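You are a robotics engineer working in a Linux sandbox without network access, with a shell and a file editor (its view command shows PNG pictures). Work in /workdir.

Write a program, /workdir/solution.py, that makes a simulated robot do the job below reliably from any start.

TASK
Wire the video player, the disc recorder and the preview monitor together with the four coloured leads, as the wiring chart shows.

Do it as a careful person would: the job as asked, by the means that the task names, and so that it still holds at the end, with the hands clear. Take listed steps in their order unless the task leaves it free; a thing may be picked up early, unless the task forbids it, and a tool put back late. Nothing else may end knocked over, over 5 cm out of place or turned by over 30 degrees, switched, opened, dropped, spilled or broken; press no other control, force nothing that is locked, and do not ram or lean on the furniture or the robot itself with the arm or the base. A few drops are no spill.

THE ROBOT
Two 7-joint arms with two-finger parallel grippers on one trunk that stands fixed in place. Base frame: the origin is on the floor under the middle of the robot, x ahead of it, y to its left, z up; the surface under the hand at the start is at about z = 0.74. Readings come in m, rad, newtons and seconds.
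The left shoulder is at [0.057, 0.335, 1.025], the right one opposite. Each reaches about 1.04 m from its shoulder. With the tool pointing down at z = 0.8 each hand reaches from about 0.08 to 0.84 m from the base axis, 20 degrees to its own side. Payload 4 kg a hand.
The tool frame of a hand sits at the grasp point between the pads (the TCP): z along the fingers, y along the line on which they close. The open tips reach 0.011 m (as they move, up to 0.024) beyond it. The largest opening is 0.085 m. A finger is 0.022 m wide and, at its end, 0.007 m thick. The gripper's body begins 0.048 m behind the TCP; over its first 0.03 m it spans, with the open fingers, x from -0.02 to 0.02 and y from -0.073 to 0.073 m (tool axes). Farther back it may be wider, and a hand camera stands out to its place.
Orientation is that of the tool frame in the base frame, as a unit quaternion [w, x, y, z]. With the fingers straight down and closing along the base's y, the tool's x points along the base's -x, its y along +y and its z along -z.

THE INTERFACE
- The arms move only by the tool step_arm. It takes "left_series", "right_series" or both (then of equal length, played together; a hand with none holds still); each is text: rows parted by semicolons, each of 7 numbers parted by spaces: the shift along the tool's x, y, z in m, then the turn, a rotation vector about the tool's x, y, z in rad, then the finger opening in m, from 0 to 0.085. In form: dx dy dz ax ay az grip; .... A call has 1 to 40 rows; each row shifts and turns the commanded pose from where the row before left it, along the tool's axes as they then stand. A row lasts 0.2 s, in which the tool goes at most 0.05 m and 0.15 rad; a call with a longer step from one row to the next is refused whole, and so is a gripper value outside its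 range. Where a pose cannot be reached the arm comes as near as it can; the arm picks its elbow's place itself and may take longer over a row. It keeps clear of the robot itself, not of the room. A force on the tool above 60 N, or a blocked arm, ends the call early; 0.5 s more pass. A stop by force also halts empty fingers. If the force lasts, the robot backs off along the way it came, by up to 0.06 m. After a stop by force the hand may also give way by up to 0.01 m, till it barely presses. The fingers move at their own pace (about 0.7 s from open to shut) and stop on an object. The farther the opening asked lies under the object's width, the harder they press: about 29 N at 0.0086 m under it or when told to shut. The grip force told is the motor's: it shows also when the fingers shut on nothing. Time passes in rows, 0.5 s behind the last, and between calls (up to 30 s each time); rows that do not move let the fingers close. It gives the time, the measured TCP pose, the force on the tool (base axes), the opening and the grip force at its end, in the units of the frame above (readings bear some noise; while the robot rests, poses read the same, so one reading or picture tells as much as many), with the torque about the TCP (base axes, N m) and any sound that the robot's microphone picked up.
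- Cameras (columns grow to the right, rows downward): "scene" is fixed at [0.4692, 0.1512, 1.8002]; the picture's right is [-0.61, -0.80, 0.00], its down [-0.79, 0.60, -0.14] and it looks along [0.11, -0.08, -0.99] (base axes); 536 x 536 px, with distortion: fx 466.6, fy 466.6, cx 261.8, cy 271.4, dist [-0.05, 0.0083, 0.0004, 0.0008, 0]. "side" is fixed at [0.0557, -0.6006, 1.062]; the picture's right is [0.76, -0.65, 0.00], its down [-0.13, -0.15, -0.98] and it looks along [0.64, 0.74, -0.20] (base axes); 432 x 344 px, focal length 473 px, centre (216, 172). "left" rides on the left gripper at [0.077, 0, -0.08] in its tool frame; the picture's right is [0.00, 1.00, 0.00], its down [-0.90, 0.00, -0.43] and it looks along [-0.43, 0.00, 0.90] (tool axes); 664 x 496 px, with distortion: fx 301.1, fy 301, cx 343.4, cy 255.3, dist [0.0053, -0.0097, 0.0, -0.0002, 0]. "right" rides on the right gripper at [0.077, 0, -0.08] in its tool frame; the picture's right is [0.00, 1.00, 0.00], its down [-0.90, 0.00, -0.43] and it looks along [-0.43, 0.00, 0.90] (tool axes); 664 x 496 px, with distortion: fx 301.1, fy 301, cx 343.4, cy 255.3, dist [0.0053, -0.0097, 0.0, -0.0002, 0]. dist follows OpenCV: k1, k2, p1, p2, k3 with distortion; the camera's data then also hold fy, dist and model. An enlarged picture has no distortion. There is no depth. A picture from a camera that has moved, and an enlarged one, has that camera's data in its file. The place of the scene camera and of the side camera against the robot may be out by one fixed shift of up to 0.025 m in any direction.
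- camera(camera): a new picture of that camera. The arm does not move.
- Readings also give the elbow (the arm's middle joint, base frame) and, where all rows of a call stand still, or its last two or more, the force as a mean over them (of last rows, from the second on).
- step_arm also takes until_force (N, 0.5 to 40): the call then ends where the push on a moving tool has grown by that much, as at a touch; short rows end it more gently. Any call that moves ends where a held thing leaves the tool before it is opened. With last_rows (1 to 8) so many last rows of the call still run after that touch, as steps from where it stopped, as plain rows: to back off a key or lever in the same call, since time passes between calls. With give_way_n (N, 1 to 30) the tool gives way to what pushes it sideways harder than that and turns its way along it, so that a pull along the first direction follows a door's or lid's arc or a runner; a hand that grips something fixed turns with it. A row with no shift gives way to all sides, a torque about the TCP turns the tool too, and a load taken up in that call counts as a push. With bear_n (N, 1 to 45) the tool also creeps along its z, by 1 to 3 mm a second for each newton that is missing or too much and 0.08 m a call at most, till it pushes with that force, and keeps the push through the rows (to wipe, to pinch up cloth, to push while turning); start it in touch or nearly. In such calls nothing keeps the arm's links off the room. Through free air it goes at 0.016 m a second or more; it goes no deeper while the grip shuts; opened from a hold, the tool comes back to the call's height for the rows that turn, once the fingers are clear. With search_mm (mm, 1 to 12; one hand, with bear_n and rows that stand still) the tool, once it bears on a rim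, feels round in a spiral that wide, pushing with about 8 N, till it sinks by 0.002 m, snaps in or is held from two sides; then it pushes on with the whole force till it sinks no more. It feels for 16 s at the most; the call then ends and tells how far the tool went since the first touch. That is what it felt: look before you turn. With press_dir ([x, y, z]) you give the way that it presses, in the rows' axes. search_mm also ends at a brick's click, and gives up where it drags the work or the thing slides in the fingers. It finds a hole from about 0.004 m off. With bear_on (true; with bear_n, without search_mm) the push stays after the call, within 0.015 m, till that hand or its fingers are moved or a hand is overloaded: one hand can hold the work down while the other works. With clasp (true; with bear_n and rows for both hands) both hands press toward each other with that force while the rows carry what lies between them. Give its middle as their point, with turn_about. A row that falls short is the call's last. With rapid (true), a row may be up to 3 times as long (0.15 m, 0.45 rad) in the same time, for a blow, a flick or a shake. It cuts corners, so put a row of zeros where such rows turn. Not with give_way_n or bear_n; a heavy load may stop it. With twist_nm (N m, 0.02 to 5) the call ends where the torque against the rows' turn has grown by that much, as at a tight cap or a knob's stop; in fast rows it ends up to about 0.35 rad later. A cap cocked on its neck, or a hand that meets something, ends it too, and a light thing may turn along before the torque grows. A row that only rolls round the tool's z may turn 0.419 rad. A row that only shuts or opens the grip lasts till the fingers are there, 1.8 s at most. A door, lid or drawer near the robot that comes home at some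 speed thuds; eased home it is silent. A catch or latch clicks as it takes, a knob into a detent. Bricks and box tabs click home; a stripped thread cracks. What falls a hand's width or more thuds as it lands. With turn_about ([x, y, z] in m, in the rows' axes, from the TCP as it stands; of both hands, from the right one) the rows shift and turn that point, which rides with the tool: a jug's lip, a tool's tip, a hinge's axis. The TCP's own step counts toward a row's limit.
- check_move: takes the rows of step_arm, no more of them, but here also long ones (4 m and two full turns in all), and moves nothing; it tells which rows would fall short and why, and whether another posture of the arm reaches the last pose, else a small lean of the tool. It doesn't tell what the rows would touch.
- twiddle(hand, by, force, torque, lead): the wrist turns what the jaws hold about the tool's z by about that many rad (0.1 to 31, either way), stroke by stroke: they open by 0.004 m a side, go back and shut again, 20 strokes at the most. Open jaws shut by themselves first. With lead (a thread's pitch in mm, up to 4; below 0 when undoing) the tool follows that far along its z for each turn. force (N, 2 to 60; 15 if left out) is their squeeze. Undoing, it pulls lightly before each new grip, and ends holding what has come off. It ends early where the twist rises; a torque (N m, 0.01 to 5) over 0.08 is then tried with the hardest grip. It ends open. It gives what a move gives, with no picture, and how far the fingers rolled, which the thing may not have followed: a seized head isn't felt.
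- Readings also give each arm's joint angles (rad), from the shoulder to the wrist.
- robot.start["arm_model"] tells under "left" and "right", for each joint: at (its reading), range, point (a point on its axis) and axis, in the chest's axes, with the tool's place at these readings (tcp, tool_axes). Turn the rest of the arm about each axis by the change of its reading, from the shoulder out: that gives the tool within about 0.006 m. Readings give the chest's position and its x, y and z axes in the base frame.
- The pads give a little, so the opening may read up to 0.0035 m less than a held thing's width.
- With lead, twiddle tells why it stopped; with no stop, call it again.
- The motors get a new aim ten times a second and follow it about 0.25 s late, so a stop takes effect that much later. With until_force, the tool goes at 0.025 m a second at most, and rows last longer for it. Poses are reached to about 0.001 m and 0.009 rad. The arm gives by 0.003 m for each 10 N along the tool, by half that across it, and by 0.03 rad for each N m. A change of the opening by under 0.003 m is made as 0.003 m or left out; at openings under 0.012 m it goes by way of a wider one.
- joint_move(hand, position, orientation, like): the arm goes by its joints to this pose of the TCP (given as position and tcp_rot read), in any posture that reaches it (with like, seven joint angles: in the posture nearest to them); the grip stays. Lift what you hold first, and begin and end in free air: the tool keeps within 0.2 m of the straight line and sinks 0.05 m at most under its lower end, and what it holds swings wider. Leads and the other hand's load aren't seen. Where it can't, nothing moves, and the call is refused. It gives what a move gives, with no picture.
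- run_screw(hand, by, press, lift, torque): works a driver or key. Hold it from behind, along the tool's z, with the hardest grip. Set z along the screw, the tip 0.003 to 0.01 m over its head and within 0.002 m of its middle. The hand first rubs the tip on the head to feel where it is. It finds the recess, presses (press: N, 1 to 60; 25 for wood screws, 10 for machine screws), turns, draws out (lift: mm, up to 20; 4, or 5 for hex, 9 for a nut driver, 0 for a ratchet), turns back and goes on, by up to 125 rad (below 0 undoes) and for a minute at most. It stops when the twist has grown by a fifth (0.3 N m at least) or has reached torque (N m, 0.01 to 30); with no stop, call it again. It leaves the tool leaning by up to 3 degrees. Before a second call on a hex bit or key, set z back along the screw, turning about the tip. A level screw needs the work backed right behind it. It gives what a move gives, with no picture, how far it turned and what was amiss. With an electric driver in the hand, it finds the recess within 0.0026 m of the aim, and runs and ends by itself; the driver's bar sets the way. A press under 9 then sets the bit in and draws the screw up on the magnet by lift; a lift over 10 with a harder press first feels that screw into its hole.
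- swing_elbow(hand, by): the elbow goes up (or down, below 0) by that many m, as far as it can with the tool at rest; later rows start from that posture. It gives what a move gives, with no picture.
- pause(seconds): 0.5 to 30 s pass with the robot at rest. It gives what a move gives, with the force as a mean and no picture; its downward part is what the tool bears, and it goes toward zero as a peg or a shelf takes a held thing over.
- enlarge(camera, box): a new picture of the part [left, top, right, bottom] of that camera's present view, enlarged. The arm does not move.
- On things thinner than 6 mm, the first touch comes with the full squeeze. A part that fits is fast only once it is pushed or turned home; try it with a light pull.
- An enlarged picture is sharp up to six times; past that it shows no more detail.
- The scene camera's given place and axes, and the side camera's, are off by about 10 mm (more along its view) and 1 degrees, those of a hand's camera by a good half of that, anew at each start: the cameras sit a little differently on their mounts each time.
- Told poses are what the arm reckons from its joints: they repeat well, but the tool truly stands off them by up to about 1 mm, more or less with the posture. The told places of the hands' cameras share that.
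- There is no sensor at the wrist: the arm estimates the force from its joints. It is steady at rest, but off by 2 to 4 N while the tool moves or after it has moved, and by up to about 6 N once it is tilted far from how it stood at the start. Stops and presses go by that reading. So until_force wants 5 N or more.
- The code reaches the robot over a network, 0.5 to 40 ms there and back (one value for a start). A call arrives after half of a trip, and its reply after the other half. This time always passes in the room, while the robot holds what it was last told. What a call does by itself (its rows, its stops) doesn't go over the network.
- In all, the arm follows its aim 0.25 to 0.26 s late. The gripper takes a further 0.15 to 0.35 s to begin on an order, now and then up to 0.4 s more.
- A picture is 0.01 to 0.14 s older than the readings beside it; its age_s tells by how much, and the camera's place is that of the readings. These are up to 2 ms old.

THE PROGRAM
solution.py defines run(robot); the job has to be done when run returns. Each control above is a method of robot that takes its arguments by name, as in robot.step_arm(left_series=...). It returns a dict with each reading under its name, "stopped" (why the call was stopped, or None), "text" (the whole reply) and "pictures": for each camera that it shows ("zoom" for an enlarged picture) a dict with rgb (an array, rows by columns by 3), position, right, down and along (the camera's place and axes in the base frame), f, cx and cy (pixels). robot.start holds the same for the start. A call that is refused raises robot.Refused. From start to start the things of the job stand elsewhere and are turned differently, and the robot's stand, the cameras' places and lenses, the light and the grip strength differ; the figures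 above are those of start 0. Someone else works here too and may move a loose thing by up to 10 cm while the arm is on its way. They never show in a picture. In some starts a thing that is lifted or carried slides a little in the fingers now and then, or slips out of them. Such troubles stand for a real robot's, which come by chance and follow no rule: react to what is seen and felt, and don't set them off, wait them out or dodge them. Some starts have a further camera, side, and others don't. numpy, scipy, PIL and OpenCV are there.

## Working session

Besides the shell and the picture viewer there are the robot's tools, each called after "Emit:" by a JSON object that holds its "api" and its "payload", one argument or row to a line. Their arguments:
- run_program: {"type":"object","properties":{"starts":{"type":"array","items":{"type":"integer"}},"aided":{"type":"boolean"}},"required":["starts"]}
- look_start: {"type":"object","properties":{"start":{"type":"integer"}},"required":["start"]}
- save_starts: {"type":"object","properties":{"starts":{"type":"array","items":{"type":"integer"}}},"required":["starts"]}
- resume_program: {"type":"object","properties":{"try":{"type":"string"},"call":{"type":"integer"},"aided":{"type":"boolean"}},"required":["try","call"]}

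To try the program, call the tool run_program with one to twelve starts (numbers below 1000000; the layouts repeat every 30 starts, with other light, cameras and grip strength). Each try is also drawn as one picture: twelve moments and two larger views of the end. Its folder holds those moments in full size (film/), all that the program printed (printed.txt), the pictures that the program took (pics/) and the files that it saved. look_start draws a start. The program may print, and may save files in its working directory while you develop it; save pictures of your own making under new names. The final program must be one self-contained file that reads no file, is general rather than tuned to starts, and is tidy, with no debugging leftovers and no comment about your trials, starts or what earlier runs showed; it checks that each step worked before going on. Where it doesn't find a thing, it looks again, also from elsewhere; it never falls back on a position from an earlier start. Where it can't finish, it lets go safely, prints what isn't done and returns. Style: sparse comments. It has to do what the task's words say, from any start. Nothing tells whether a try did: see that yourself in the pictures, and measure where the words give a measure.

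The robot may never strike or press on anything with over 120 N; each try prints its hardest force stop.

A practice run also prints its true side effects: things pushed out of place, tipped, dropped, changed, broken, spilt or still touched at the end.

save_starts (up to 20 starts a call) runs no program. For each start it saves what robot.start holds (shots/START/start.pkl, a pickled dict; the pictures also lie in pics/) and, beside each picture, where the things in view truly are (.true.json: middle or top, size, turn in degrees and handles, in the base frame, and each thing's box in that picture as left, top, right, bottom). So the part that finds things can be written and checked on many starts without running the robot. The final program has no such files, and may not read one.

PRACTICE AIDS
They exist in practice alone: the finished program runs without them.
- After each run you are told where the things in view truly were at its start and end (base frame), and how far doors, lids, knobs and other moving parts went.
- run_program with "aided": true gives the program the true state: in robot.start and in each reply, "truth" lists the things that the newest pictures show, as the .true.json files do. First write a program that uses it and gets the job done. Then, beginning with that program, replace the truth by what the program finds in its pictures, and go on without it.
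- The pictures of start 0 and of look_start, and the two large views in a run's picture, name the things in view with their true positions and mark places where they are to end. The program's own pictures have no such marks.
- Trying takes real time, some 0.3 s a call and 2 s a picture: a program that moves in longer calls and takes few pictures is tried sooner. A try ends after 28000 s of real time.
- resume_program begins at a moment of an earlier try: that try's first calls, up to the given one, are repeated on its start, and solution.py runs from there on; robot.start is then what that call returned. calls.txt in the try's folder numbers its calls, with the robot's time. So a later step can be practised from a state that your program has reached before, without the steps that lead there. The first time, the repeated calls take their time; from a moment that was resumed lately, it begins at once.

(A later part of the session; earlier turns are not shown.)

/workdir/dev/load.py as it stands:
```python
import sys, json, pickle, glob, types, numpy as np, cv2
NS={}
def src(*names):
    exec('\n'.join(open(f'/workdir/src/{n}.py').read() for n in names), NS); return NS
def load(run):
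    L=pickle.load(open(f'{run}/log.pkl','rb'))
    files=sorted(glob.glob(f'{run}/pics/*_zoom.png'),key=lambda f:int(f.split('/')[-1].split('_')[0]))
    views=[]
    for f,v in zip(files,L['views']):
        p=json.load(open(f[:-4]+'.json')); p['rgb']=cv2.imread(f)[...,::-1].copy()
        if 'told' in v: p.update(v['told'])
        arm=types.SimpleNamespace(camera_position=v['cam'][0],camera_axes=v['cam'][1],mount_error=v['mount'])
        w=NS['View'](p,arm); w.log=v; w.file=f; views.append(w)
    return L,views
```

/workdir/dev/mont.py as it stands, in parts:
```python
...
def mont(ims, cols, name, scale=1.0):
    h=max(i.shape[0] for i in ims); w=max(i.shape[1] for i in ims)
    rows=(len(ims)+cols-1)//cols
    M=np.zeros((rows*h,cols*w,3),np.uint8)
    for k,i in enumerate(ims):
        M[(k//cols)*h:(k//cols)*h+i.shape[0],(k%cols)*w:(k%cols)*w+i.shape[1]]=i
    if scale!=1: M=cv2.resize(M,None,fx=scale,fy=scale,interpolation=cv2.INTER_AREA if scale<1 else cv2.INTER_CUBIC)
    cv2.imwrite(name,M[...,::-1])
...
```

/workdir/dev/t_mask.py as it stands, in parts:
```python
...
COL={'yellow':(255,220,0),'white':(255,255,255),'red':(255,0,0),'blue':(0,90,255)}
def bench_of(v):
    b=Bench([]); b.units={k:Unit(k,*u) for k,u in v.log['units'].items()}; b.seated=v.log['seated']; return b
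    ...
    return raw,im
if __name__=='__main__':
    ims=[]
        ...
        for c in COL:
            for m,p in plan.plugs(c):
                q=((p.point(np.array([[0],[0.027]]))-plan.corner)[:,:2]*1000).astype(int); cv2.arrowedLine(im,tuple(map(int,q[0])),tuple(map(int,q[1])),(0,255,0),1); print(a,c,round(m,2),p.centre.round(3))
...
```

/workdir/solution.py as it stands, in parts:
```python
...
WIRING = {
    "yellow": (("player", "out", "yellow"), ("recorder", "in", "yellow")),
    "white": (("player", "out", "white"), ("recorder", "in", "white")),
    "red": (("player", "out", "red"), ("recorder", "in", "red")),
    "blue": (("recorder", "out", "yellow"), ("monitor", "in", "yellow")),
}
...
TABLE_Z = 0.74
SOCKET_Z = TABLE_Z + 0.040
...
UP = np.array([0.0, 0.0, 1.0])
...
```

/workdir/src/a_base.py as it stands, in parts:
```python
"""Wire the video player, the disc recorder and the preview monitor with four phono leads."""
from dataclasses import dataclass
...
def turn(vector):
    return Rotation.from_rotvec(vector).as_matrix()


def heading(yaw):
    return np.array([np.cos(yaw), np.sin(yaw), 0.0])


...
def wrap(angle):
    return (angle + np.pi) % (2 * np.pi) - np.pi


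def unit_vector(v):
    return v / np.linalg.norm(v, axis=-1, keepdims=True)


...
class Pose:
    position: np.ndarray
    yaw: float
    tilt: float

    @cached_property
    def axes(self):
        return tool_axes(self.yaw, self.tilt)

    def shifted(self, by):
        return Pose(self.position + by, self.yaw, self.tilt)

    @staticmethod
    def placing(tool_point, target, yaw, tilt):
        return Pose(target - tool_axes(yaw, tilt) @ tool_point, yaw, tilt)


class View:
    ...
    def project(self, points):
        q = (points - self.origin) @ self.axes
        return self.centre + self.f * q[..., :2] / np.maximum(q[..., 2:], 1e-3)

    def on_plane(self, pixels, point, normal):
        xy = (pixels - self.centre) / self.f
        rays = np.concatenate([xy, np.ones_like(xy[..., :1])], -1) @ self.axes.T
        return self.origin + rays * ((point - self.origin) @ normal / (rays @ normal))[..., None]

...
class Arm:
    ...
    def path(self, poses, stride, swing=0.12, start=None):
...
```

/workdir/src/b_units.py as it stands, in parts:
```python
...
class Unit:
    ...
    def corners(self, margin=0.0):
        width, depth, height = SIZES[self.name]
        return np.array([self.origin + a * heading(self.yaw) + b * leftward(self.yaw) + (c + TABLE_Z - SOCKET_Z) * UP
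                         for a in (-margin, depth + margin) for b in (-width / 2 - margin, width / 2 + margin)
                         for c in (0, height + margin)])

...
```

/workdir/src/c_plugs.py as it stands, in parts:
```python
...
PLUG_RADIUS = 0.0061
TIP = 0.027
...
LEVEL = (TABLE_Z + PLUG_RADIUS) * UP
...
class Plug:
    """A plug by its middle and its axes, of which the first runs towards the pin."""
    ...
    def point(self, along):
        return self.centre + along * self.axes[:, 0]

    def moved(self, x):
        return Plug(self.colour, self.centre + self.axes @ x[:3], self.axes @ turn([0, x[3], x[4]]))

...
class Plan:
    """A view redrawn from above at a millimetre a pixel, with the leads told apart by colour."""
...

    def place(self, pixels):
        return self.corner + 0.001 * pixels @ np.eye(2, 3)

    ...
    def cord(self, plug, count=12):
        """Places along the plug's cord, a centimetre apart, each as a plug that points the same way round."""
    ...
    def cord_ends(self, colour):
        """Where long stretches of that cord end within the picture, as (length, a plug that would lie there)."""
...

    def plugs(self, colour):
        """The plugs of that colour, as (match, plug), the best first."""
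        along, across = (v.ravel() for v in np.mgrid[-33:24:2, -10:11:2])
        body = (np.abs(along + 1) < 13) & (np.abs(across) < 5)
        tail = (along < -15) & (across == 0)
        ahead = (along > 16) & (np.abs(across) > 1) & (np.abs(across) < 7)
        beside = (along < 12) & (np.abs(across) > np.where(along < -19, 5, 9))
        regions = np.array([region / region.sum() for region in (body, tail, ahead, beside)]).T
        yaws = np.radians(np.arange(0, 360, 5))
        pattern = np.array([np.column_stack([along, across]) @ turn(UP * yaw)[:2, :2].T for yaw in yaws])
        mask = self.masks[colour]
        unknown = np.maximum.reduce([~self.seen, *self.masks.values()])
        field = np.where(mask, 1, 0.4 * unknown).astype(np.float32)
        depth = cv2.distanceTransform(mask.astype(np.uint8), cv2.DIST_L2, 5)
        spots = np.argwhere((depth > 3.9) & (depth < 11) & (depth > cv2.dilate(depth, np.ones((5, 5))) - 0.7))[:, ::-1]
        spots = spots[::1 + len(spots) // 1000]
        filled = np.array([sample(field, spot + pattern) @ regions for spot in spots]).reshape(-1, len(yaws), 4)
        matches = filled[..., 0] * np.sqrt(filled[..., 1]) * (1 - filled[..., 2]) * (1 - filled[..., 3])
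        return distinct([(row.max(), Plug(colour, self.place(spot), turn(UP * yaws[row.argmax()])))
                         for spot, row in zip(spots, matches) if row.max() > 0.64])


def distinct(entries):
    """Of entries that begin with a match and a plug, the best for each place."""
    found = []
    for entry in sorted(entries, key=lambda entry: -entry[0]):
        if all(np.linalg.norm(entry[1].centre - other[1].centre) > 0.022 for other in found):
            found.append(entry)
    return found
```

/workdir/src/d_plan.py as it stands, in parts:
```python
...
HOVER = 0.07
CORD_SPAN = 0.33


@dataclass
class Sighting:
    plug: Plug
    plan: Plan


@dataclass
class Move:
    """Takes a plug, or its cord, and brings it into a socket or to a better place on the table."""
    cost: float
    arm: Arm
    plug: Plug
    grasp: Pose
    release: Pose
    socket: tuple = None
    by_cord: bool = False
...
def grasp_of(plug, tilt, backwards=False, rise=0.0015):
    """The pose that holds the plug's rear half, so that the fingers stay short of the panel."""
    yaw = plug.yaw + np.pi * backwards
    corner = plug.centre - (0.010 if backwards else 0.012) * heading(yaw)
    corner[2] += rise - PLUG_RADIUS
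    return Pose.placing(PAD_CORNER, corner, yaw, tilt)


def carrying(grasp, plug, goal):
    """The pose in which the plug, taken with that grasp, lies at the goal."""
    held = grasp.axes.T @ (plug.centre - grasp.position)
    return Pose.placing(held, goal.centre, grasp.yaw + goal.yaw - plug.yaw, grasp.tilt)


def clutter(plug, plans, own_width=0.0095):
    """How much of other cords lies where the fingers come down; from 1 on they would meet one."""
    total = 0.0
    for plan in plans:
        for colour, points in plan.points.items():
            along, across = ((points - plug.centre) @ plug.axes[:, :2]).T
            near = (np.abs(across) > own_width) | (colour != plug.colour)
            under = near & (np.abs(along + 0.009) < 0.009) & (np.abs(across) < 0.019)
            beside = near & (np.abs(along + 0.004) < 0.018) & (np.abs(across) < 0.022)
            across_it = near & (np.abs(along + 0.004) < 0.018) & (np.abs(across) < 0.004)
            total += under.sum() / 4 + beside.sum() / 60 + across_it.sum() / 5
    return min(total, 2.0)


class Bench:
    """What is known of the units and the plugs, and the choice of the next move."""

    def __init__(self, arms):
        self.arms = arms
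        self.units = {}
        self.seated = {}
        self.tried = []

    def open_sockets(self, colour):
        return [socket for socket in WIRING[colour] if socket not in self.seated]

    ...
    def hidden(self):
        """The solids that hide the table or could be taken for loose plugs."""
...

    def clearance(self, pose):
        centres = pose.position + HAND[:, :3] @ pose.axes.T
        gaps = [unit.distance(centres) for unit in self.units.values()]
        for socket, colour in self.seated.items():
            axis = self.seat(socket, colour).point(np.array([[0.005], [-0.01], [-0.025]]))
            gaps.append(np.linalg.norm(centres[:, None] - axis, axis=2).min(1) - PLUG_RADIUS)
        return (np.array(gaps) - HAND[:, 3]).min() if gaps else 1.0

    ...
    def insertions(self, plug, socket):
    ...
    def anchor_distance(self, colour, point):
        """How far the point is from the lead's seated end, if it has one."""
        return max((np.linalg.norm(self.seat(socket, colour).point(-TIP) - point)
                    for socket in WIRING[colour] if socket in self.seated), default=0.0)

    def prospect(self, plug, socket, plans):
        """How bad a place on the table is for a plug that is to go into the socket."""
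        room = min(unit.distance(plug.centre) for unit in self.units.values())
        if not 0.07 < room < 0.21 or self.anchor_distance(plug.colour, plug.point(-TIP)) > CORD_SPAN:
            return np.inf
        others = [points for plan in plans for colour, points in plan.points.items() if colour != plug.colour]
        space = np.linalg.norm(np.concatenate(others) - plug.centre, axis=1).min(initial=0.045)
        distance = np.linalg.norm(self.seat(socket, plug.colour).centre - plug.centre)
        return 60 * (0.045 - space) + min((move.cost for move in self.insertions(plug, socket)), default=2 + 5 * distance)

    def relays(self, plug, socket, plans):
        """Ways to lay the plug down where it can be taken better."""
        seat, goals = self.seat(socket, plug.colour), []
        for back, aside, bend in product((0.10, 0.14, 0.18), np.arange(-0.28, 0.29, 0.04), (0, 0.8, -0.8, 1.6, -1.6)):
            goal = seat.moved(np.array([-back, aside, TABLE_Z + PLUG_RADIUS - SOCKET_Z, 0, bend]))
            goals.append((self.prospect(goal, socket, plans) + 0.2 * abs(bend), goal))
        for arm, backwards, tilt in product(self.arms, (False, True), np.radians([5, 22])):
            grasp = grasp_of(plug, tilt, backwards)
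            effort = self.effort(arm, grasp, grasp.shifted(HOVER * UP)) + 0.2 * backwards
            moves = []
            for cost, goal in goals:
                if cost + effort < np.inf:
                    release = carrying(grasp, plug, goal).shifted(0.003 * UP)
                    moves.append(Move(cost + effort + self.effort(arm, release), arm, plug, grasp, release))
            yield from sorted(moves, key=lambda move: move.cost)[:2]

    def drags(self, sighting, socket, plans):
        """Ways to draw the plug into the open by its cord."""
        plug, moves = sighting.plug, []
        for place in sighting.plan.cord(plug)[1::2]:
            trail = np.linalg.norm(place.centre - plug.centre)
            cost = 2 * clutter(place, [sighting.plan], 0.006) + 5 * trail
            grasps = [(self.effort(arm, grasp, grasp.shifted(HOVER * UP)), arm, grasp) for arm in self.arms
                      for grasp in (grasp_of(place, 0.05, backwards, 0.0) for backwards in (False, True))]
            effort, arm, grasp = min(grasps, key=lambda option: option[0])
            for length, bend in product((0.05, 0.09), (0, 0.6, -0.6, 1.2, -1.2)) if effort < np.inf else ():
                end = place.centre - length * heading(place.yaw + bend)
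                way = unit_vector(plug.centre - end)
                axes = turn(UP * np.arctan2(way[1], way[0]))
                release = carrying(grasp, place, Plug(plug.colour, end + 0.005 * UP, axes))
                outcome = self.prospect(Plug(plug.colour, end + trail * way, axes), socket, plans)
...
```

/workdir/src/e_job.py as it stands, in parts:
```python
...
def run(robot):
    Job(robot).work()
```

View /workdir/dev/v.png

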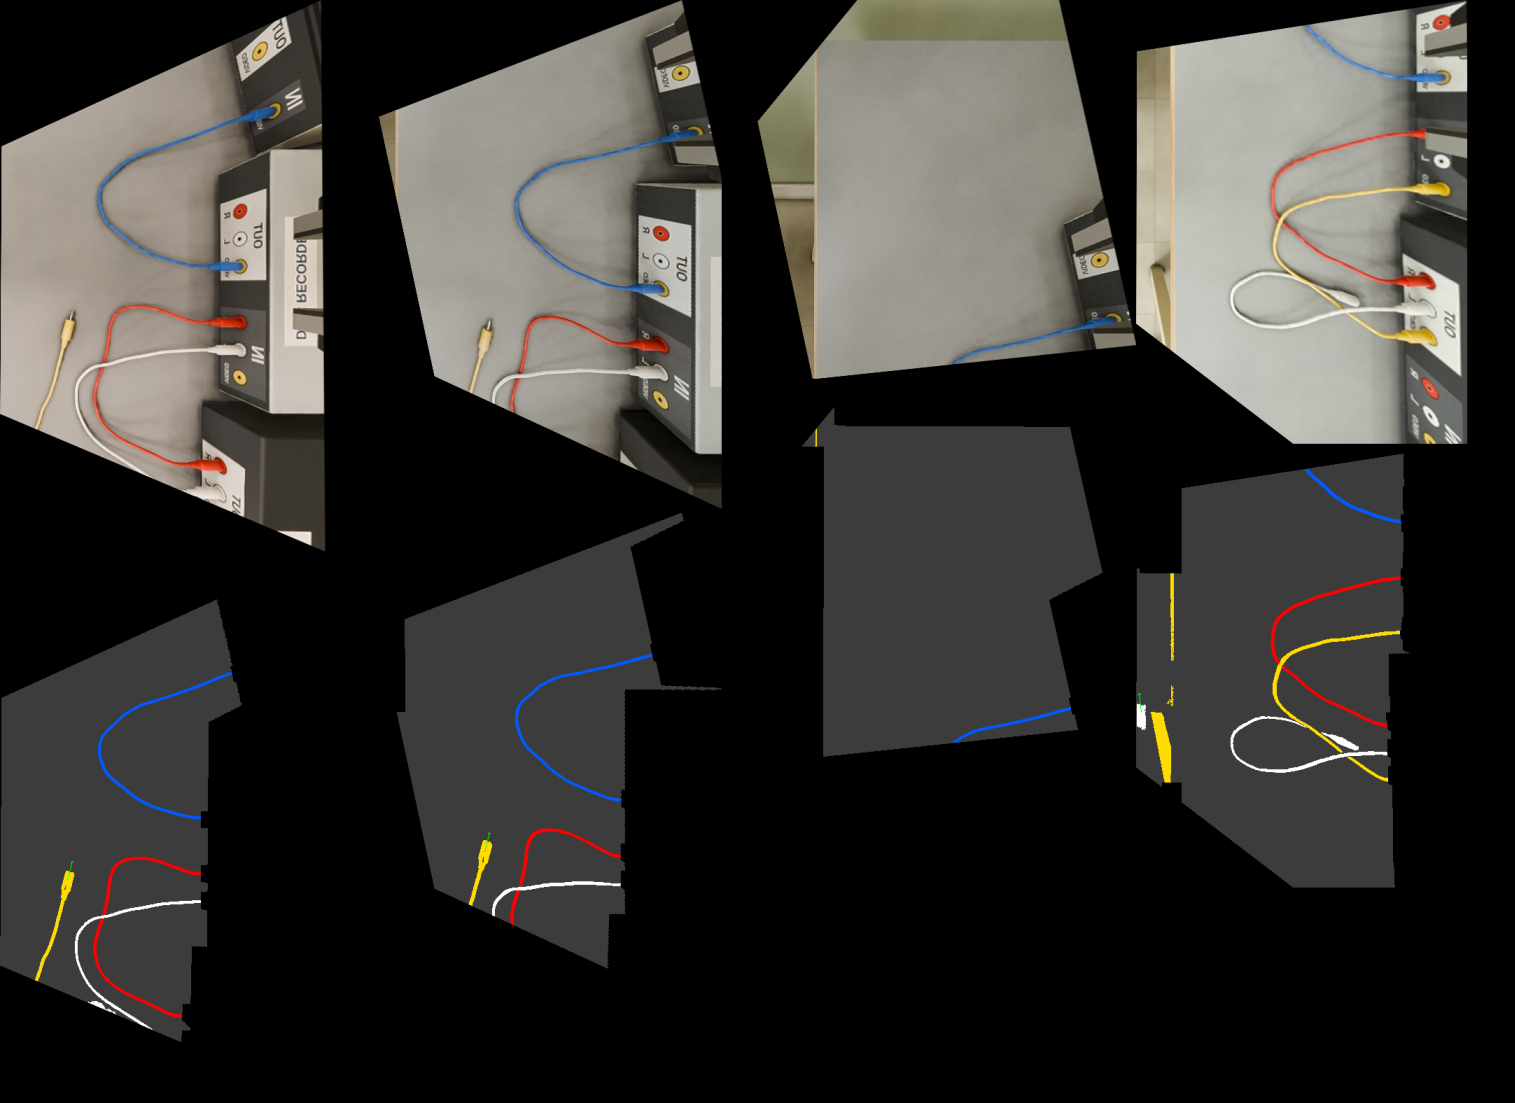

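```bash
cd /workdir && python - <<'E'
s=open('src/d_plan.py').read()
def sub(old,new):
    global s
    assert s.count(old)==1,(old,s.count(old)); s=s.replace(old,new)
sub('''CORD_SPAN = 0.33


@dataclass
class Sighting:
    plug: Plug
    plan: Plan
''','''CORD_SPAN = 0.33


@dataclass(eq=False)
class Sighting:
    """A loose plug, or if not distinct the place where its cord is lost from sight."""
    plug: Plug
    plan: Plan
    distinct: bool

    @cached_property
    def crowding(self):
        return {colour: clutter(self.plug, self.plan, colour) for colour in WIRING}

    @cached_property
    def pinning(self):
        return {colour: self.plan.pinning(self.plug, colour) for colour in WIRING if colour != self.plug.colour}
''')
a=s.index('def clutter('); b=s.index('class Bench:')
s=s[:a]+'''def clutter(plug, plan, colour, own_width=0.0095):
    """How much cord of that colour lies where the fingers come down; from 1 on they would meet it."""
    along, across = ((plan.points[colour] - plug.centre) @ plug.axes[:, :2]).T
    near = (np.abs(across) > own_width) | (colour != plug.colour)
    under = near & (np.abs(along + 0.009) < 0.009) & (np.abs(across) < 0.019)
    beside = near & (np.abs(along + 0.004) < 0.018) & (np.abs(across) < 0.022)
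    across_it = near & (np.abs(along + 0.004) < 0.018) & (np.abs(across) < 0.004)
    return min(under.sum() / 4 + beside.sum() / 60 + across_it.sum() / 5, 2.0)


def course(a, b):
    """About where a lead's cord comes to lie between its two plugs."""
    t = np.linspace(0, 1, 60)[:, None]
    for handle in np.arange(0.04, 0.3, 0.01):
        curve = ((1 - t) ** 3 * a.point(-TIP) + 3 * t * (1 - t) ** 2 * a.point(-TIP - handle)
                 + t ** 3 * b.point(-TIP) + 3 * t ** 2 * (1 - t) * b.point(-TIP - handle))
        if np.linalg.norm(np.diff(curve, axis=0), axis=1).sum() > CORD_SPAN:
            break
    return curve


def covering(points, plug):
    """From 0 to 1, how far a cord through these points would be in the way of taking the plug."""
    axis = plug.point(np.array([[0.01], [-0.01], [-0.03], [-0.05], [-0.075], [-0.1]]))
    gaps = np.linalg.norm((axis[:, None] - points)[..., :2], axis=2).min(1, initial=1.0)
    return (np.interp(gaps, (0.015, 0.045), (1, 0)) * [0.8, 1, 1, 0.9, 0.7, 0.4]).max()


'''+s[b:]
sub('''        self.tried = []
''','''        self.tried = []
        self.phantoms = []
''')
sub('''    def clearance(self, pose):''','''    def room(self, point):
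        return min(unit.distance(point) for unit in self.units.values())

    def sightings(self, colour, plans, by_cord):
        """The likeliest loose plugs of that colour, as (score, sighting); by_cord adds the ends of cords."""
        count = len(self.open_sockets(colour))
        found = [(match - 0.2 * np.linalg.norm((plug.centre - plan.view.origin)[:2]), plug, plan, True)
                 for plan in plans for match, plug in plan.plugs[colour]
                 if all(other.colour != colour or np.linalg.norm(other.centre - plug.centre) > 0.012
                        for other in self.phantoms)]
        for plan in plans if by_cord else ():
            tails = [self.seat(socket, colour).point(-TIP) for socket in WIRING[colour] if socket in self.seated]
            tails = [plan.view.on_plane(plan.view.project(tail), LEVEL, UP) for tail in tails]
            found += [(length, end, plan, False) for length, end in plan.cord_ends(colour)
                      if all(np.linalg.norm(end.centre - tail) > 0.03 for tail in tails)]
        found = distinct([(score - (self.room(plug.centre) > 0.31), plug, *rest) for score, plug, *rest in found])
        return [(score, Sighting(*rest)) for score, *rest in found[:count]]

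    def clearance(self, pose):''')
a=s.index('    def prospect(');
s=s[:a]+'''    def prospect(self, plug, socket, plans):
        """How bad a place on the table is for a plug that is to go into the socket."""
        if not 0.07 < self.room(plug.centre) < 0.25 or self.anchor_distance(plug.colour, plug.point(-TIP)) > CORD_SPAN:
            return np.inf
        others = [points for plan in plans for colour, points in plan.points.items() if colour != plug.colour]
        distance = np.linalg.norm(self.seat(socket, plug.colour).centre - plug.centre)
        onward = min((move.cost for move in self.insertions(plug, socket)), default=2 + 5 * distance)
        return 3 * covering(np.concatenate(others)[::3], plug) + onward

    def relays(self, plug, socket, plans):
        """Ways to lay the plug down where it can be taken better."""
        seat, goals = self.seat(socket, plug.colour), []
        for back, aside, bend in product((0.10, 0.14, 0.18), np.arange(-0.28, 0.29, 0.04), (0, 0.8, -0.8, 1.6, -1.6)):
            goal = seat.moved(np.array([-back, aside, TABLE_Z + PLUG_RADIUS - SOCKET_Z, 0, bend]))
            swing = abs(wrap(goal.yaw - plug.yaw))
            goals.append((self.prospect(goal, socket, plans) + 0.2 * abs(bend) + 0.3 * swing, goal))
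        for arm, backwards, tilt in product(self.arms, (False, True), np.radians([5, 22])):
            grasp = grasp_of(plug, tilt, backwards)
            effort = self.effort(arm, grasp, grasp.shifted(HOVER * UP)) + 0.2 * backwards
            moves = []
            for cost, goal in goals:
                if cost + effort < np.inf:
                    release = carrying(grasp, plug, goal).shifted(0.003 * UP)
                    moves.append(Move(cost + effort + self.effort(arm, release), arm, plug, grasp, release))
            yield from sorted(moves, key=lambda move: move.cost)[:2]

    def drags(self, sighting, socket, plans):
        """Ways to draw the plug into the open by its cord."""
        plug, plan, moves = sighting.plug, sighting.plan, []
        for place in plan.cord(plug, 16)[1::2]:
            trail = np.linalg.norm(place.centre - plug.centre)
            cost = 3 * sum(clutter(place, plan, colour, 0.006) for colour in WIRING) + 5 * trail
            grasps = [(self.effort(arm, grasp, grasp.shifted(HOVER * UP)), arm, grasp) for arm in self.arms
                      for grasp in (grasp_of(place, 0.05, backwards, 0.0) for backwards in (False, True))]
            effort, arm, grasp = min(grasps, key=lambda option: option[0])
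            for length, bend in product((0.05, 0.09, 0.13), (0, 0.6, -0.6, 1.2, -1.2)) if effort < np.inf else ():
                end = place.centre - length * heading(place.yaw + bend)
                way = unit_vector(plug.centre - end)
                axes = turn(UP * np.arctan2(way[1], way[0]))
                release = carrying(grasp, place, Plug(plug.colour, end + 0.005 * UP, axes))
                if self.anchor_distance(plug.colour, end) < CORD_SPAN - trail and self.room(end) < 0.33:
                    outcome = self.prospect(Plug(plug.colour, end + trail * way, axes), socket, plans)
                    total = cost + effort + outcome + self.effort(arm, release)
                    moves.append(Move(total, arm, place, grasp, release, by_cord=True))
        return sorted(moves, key=lambda move: move.cost)[:6]

    def tangle(self, sighting, socket, sightings):
        """A price for leading the cord across the lead's other plug, or for a loop that would stay in it."""
        plug = sighting.plug
        seats = {end: self.seat(end, plug.colour).centre for end in WIRING[plug.colour]}
        outward = unit_vector(2 * seats[socket] - sum(seats.values()))
        for other in sightings:
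            if other.plug.colour == plug.colour and other is not sighting:
                side = np.sign((plug.centre - other.plug.centre) @ outward)
                lead = side * (seats[socket] - other.plug.centre) @ outward
                return 1.0 * (side < 0) + np.interp(lead, (0.03, 0.09), (1.2, 0.0))
        return 0.0

    def outlooks(self, sockets):
        """For each sighting, what the other plugs will cost after it, as cords come to lie on them."""
        @cache
        def hindrance(colour, moved, sighting):
            loose = [other.plug for other in sockets if other.plug.colour == colour and other not in moved]
            filled = [end for end in WIRING[colour] if end in self.seated] + [sockets[other] for other in moved]
            ends = loose + [self.seat(end, colour) for end in filled]
            if moved and len(ends) == 2:
                share = covering(course(*ends), sighting.plug)
            else:
                share = min(1, sighting.crowding[colour] + sighting.pinning[colour])
            return share * (2 if loose else 3)

        @cache
        def remainder(moved):
            leads = {colour: frozenset(other for other in moved if other.plug.colour == colour) for colour in WIRING}
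            loose = [sighting for sighting in sockets if sighting not in moved]
            costs = [self.tangle(sighting, sockets[sighting], loose) + remainder(moved | {sighting})
                     + sum(hindrance(colour, leads[colour], sighting) for colour in sighting.pinning)
                     for sighting in loose]
            return min(costs, default=0) + 0.15 * len({sighting.plug.colour for sighting in loose})

        return {sighting: remainder(frozenset([sighting])) for sighting in sockets}

    def repeats(self, move):
        return sum(1 if kind == move.kind else 0.5 for colour, centre, kind in self.tried
                   if colour == move.plug.colour and np.linalg.norm(centre - move.plug.centre) < 0.02)

    def moves(self, sightings, plans):
        """The moves on offer, the best first."""
        tangles = {sighting: {socket: self.tangle(sighting, socket, sightings)
                              for socket in self.open_sockets(sighting.plug.colour)} for sighting in sightings}
        sockets = {sighting: min(prices, key=prices.get) for sighting, prices in tangles.items()}
        offers = []
        for sighting, outlook in self.outlooks(sockets).items():
            plug, best, crowd = sighting.plug, sockets[sighting], sum(sighting.crowding.values())
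            offers.append((outlook + 2.5 + tangles[sighting][best], partial(self.drags, sighting, best, plans)))
            if sighting.distinct:
                price = outlook + crowd + 5 * (crowd >= 1) + sum(
                    share * (2 if self.open_sockets(colour) else 6) for colour, share in sighting.pinning.items())
                offers.append((price + 0.7 + tangles[sighting][best], partial(self.relays, plug, best, plans)))
                offers += [(price + tangle, partial(self.insertions, plug, socket))
                           for socket, tangle in tangles[sighting].items()]
        ready = []
        for price, offer in [*sorted(offers, key=lambda pair: pair[0]), (1000, list)]:
            while ready and ready[0].cost <= price:
                yield ready.pop(0)
            for move in offer():
                move.cost += price + 2 * self.repeats(move)
                ready.append(move)
            ready.sort(key=lambda move: move.cost)
'''
open('src/d_plan.py','w').write(s)

s=open('src/c_plugs.py').read()
sub('''    def plugs(self, colour):
''','''    def find_plugs(self, colour):
''')
sub('''    def place(self, pixels):''','''    @cached_property
    def plugs(self):
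        return {colour: self.find_plugs(colour) for colour in self.masks}

    def place(self, pixels):''')
open('src/c_plugs.py','w').write(s)
E
sed -i 's/plan.plugs(c)/plan.plugs[c]/' dev/t_mask.py
cat > dev/t_plan.py <<'E'
# t_plan.py scale run:call ... : replays the choice after the survey that ended at that call
import sys,time; sys.path.insert(0,'/workdir/dev')
from t_mask import *
class FakeArm(Arm):
    def __init__(s,side):
        s.side=side; s.sign=1 if side=='left' else -1; s.shoulder=np.array([0.057,0.335*s.sign,1.025])
def surveys(V):
    out=[];cur=[]
    for v in V:
        if v.log['tag']=='survey': cur.append(v)
        elif cur: out.append(cur); cur=[]
    return out+([cur] if cur else [])
def sketch(b,plans,S,moves):
    r=b.units['recorder']; P=lambda p:(((p-r.origin)@turn(UP*r.yaw))[...,1::-1]*-700+[400,40]).astype(np.int32)
    im=np.full((300,700,3),70,np.uint8); T=lambda p:tuple(map(int,P(p)))
    for u in b.units.values(): cv2.fillConvexPoly(im,cv2.convexHull(P(u.corners())),(20,20,20))
    for p in plans:
        for c,pts in p.points.items():
            q=P(pts); q=q[(q>=0).all(1)&(q<[700,300]).all(1)]; im[q[:,1],q[:,0]]=COL[c]
    for c in COL:
        e=[b.seat(k,c) for k in WIRING[c] if k in b.seated]
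        if e and len(e:=e+[s.plug for s in S if s.plug.colour==c])==2:
            for q in P(course(*e))[::3]: cv2.circle(im,tuple(map(int,q)),1,tuple(int(x*.7) for x in COL[c]),-1)
    for s in S:
        cv2.arrowedLine(im,T(s.plug.centre),T(s.plug.point(0.03)),(0,255,0) if s.distinct else (255,0,255),1)
        t=''.join(f"{c[0]}{v:.1f}" for c,v in s.pinning.items() if v); k=sum(s.crowding.values())
        cv2.putText(im,t+(f" c{k:.1f}" if k>.3 else ''),T(s.plug.point(0.035)),0,0.4,(0,255,255),1)
    for m in moves[:1]: cv2.arrowedLine(im,T(m.grasp.position),T(m.release.position),(255,128,0) if m.by_cord else (0,255,255),1,tipLength=0.08)
    im[0]=im[:,0]=0; return im
if __name__=='__main__':
    ims=[]
    for a in sys.argv[2:]:
        run,*calls=a.split(':'); L,V=load('runs/'+run)
        for G in surveys(V):
            if calls and not any(G[0].log['call']<=int(c)<=G[-1].log['call'] for c in calls): continue
            if calls: G=[v for v in G if v.log['call']<=max(int(c) for c in calls if int(c)<=G[-1].log['call'])][-9:]
            b=bench_of(G[0]); b.arms=[FakeArm('left'),FakeArm('right')]; t=time.time()
            plans=[Plan(v,b.hidden()) for v in G[:9]]
            S=[s for c in COL if b.open_sockets(c) for _,s in b.sightings(c,plans,True)]; t1=time.time()
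            M=list(islice(b.moves(S,plans),1)); im=sketch(b,plans,S,M)
            cv2.putText(im,f"{run[4:]} {G[-1].log['call']} n{len(plans)} {t1-t:.1f}s {time.time()-t1:.1f}s "+(f"{M[0].cost:.1f} {M[0].arm.side}" if M else ''),(5,292),0,0.5,(255,0,255),1); ims.append(im)
    mont(ims[:16],2,'dev/v.png',float(sys.argv[1]))
E
python dev/t_plan.py 1 015_start6 
```

```text
(no output)
```

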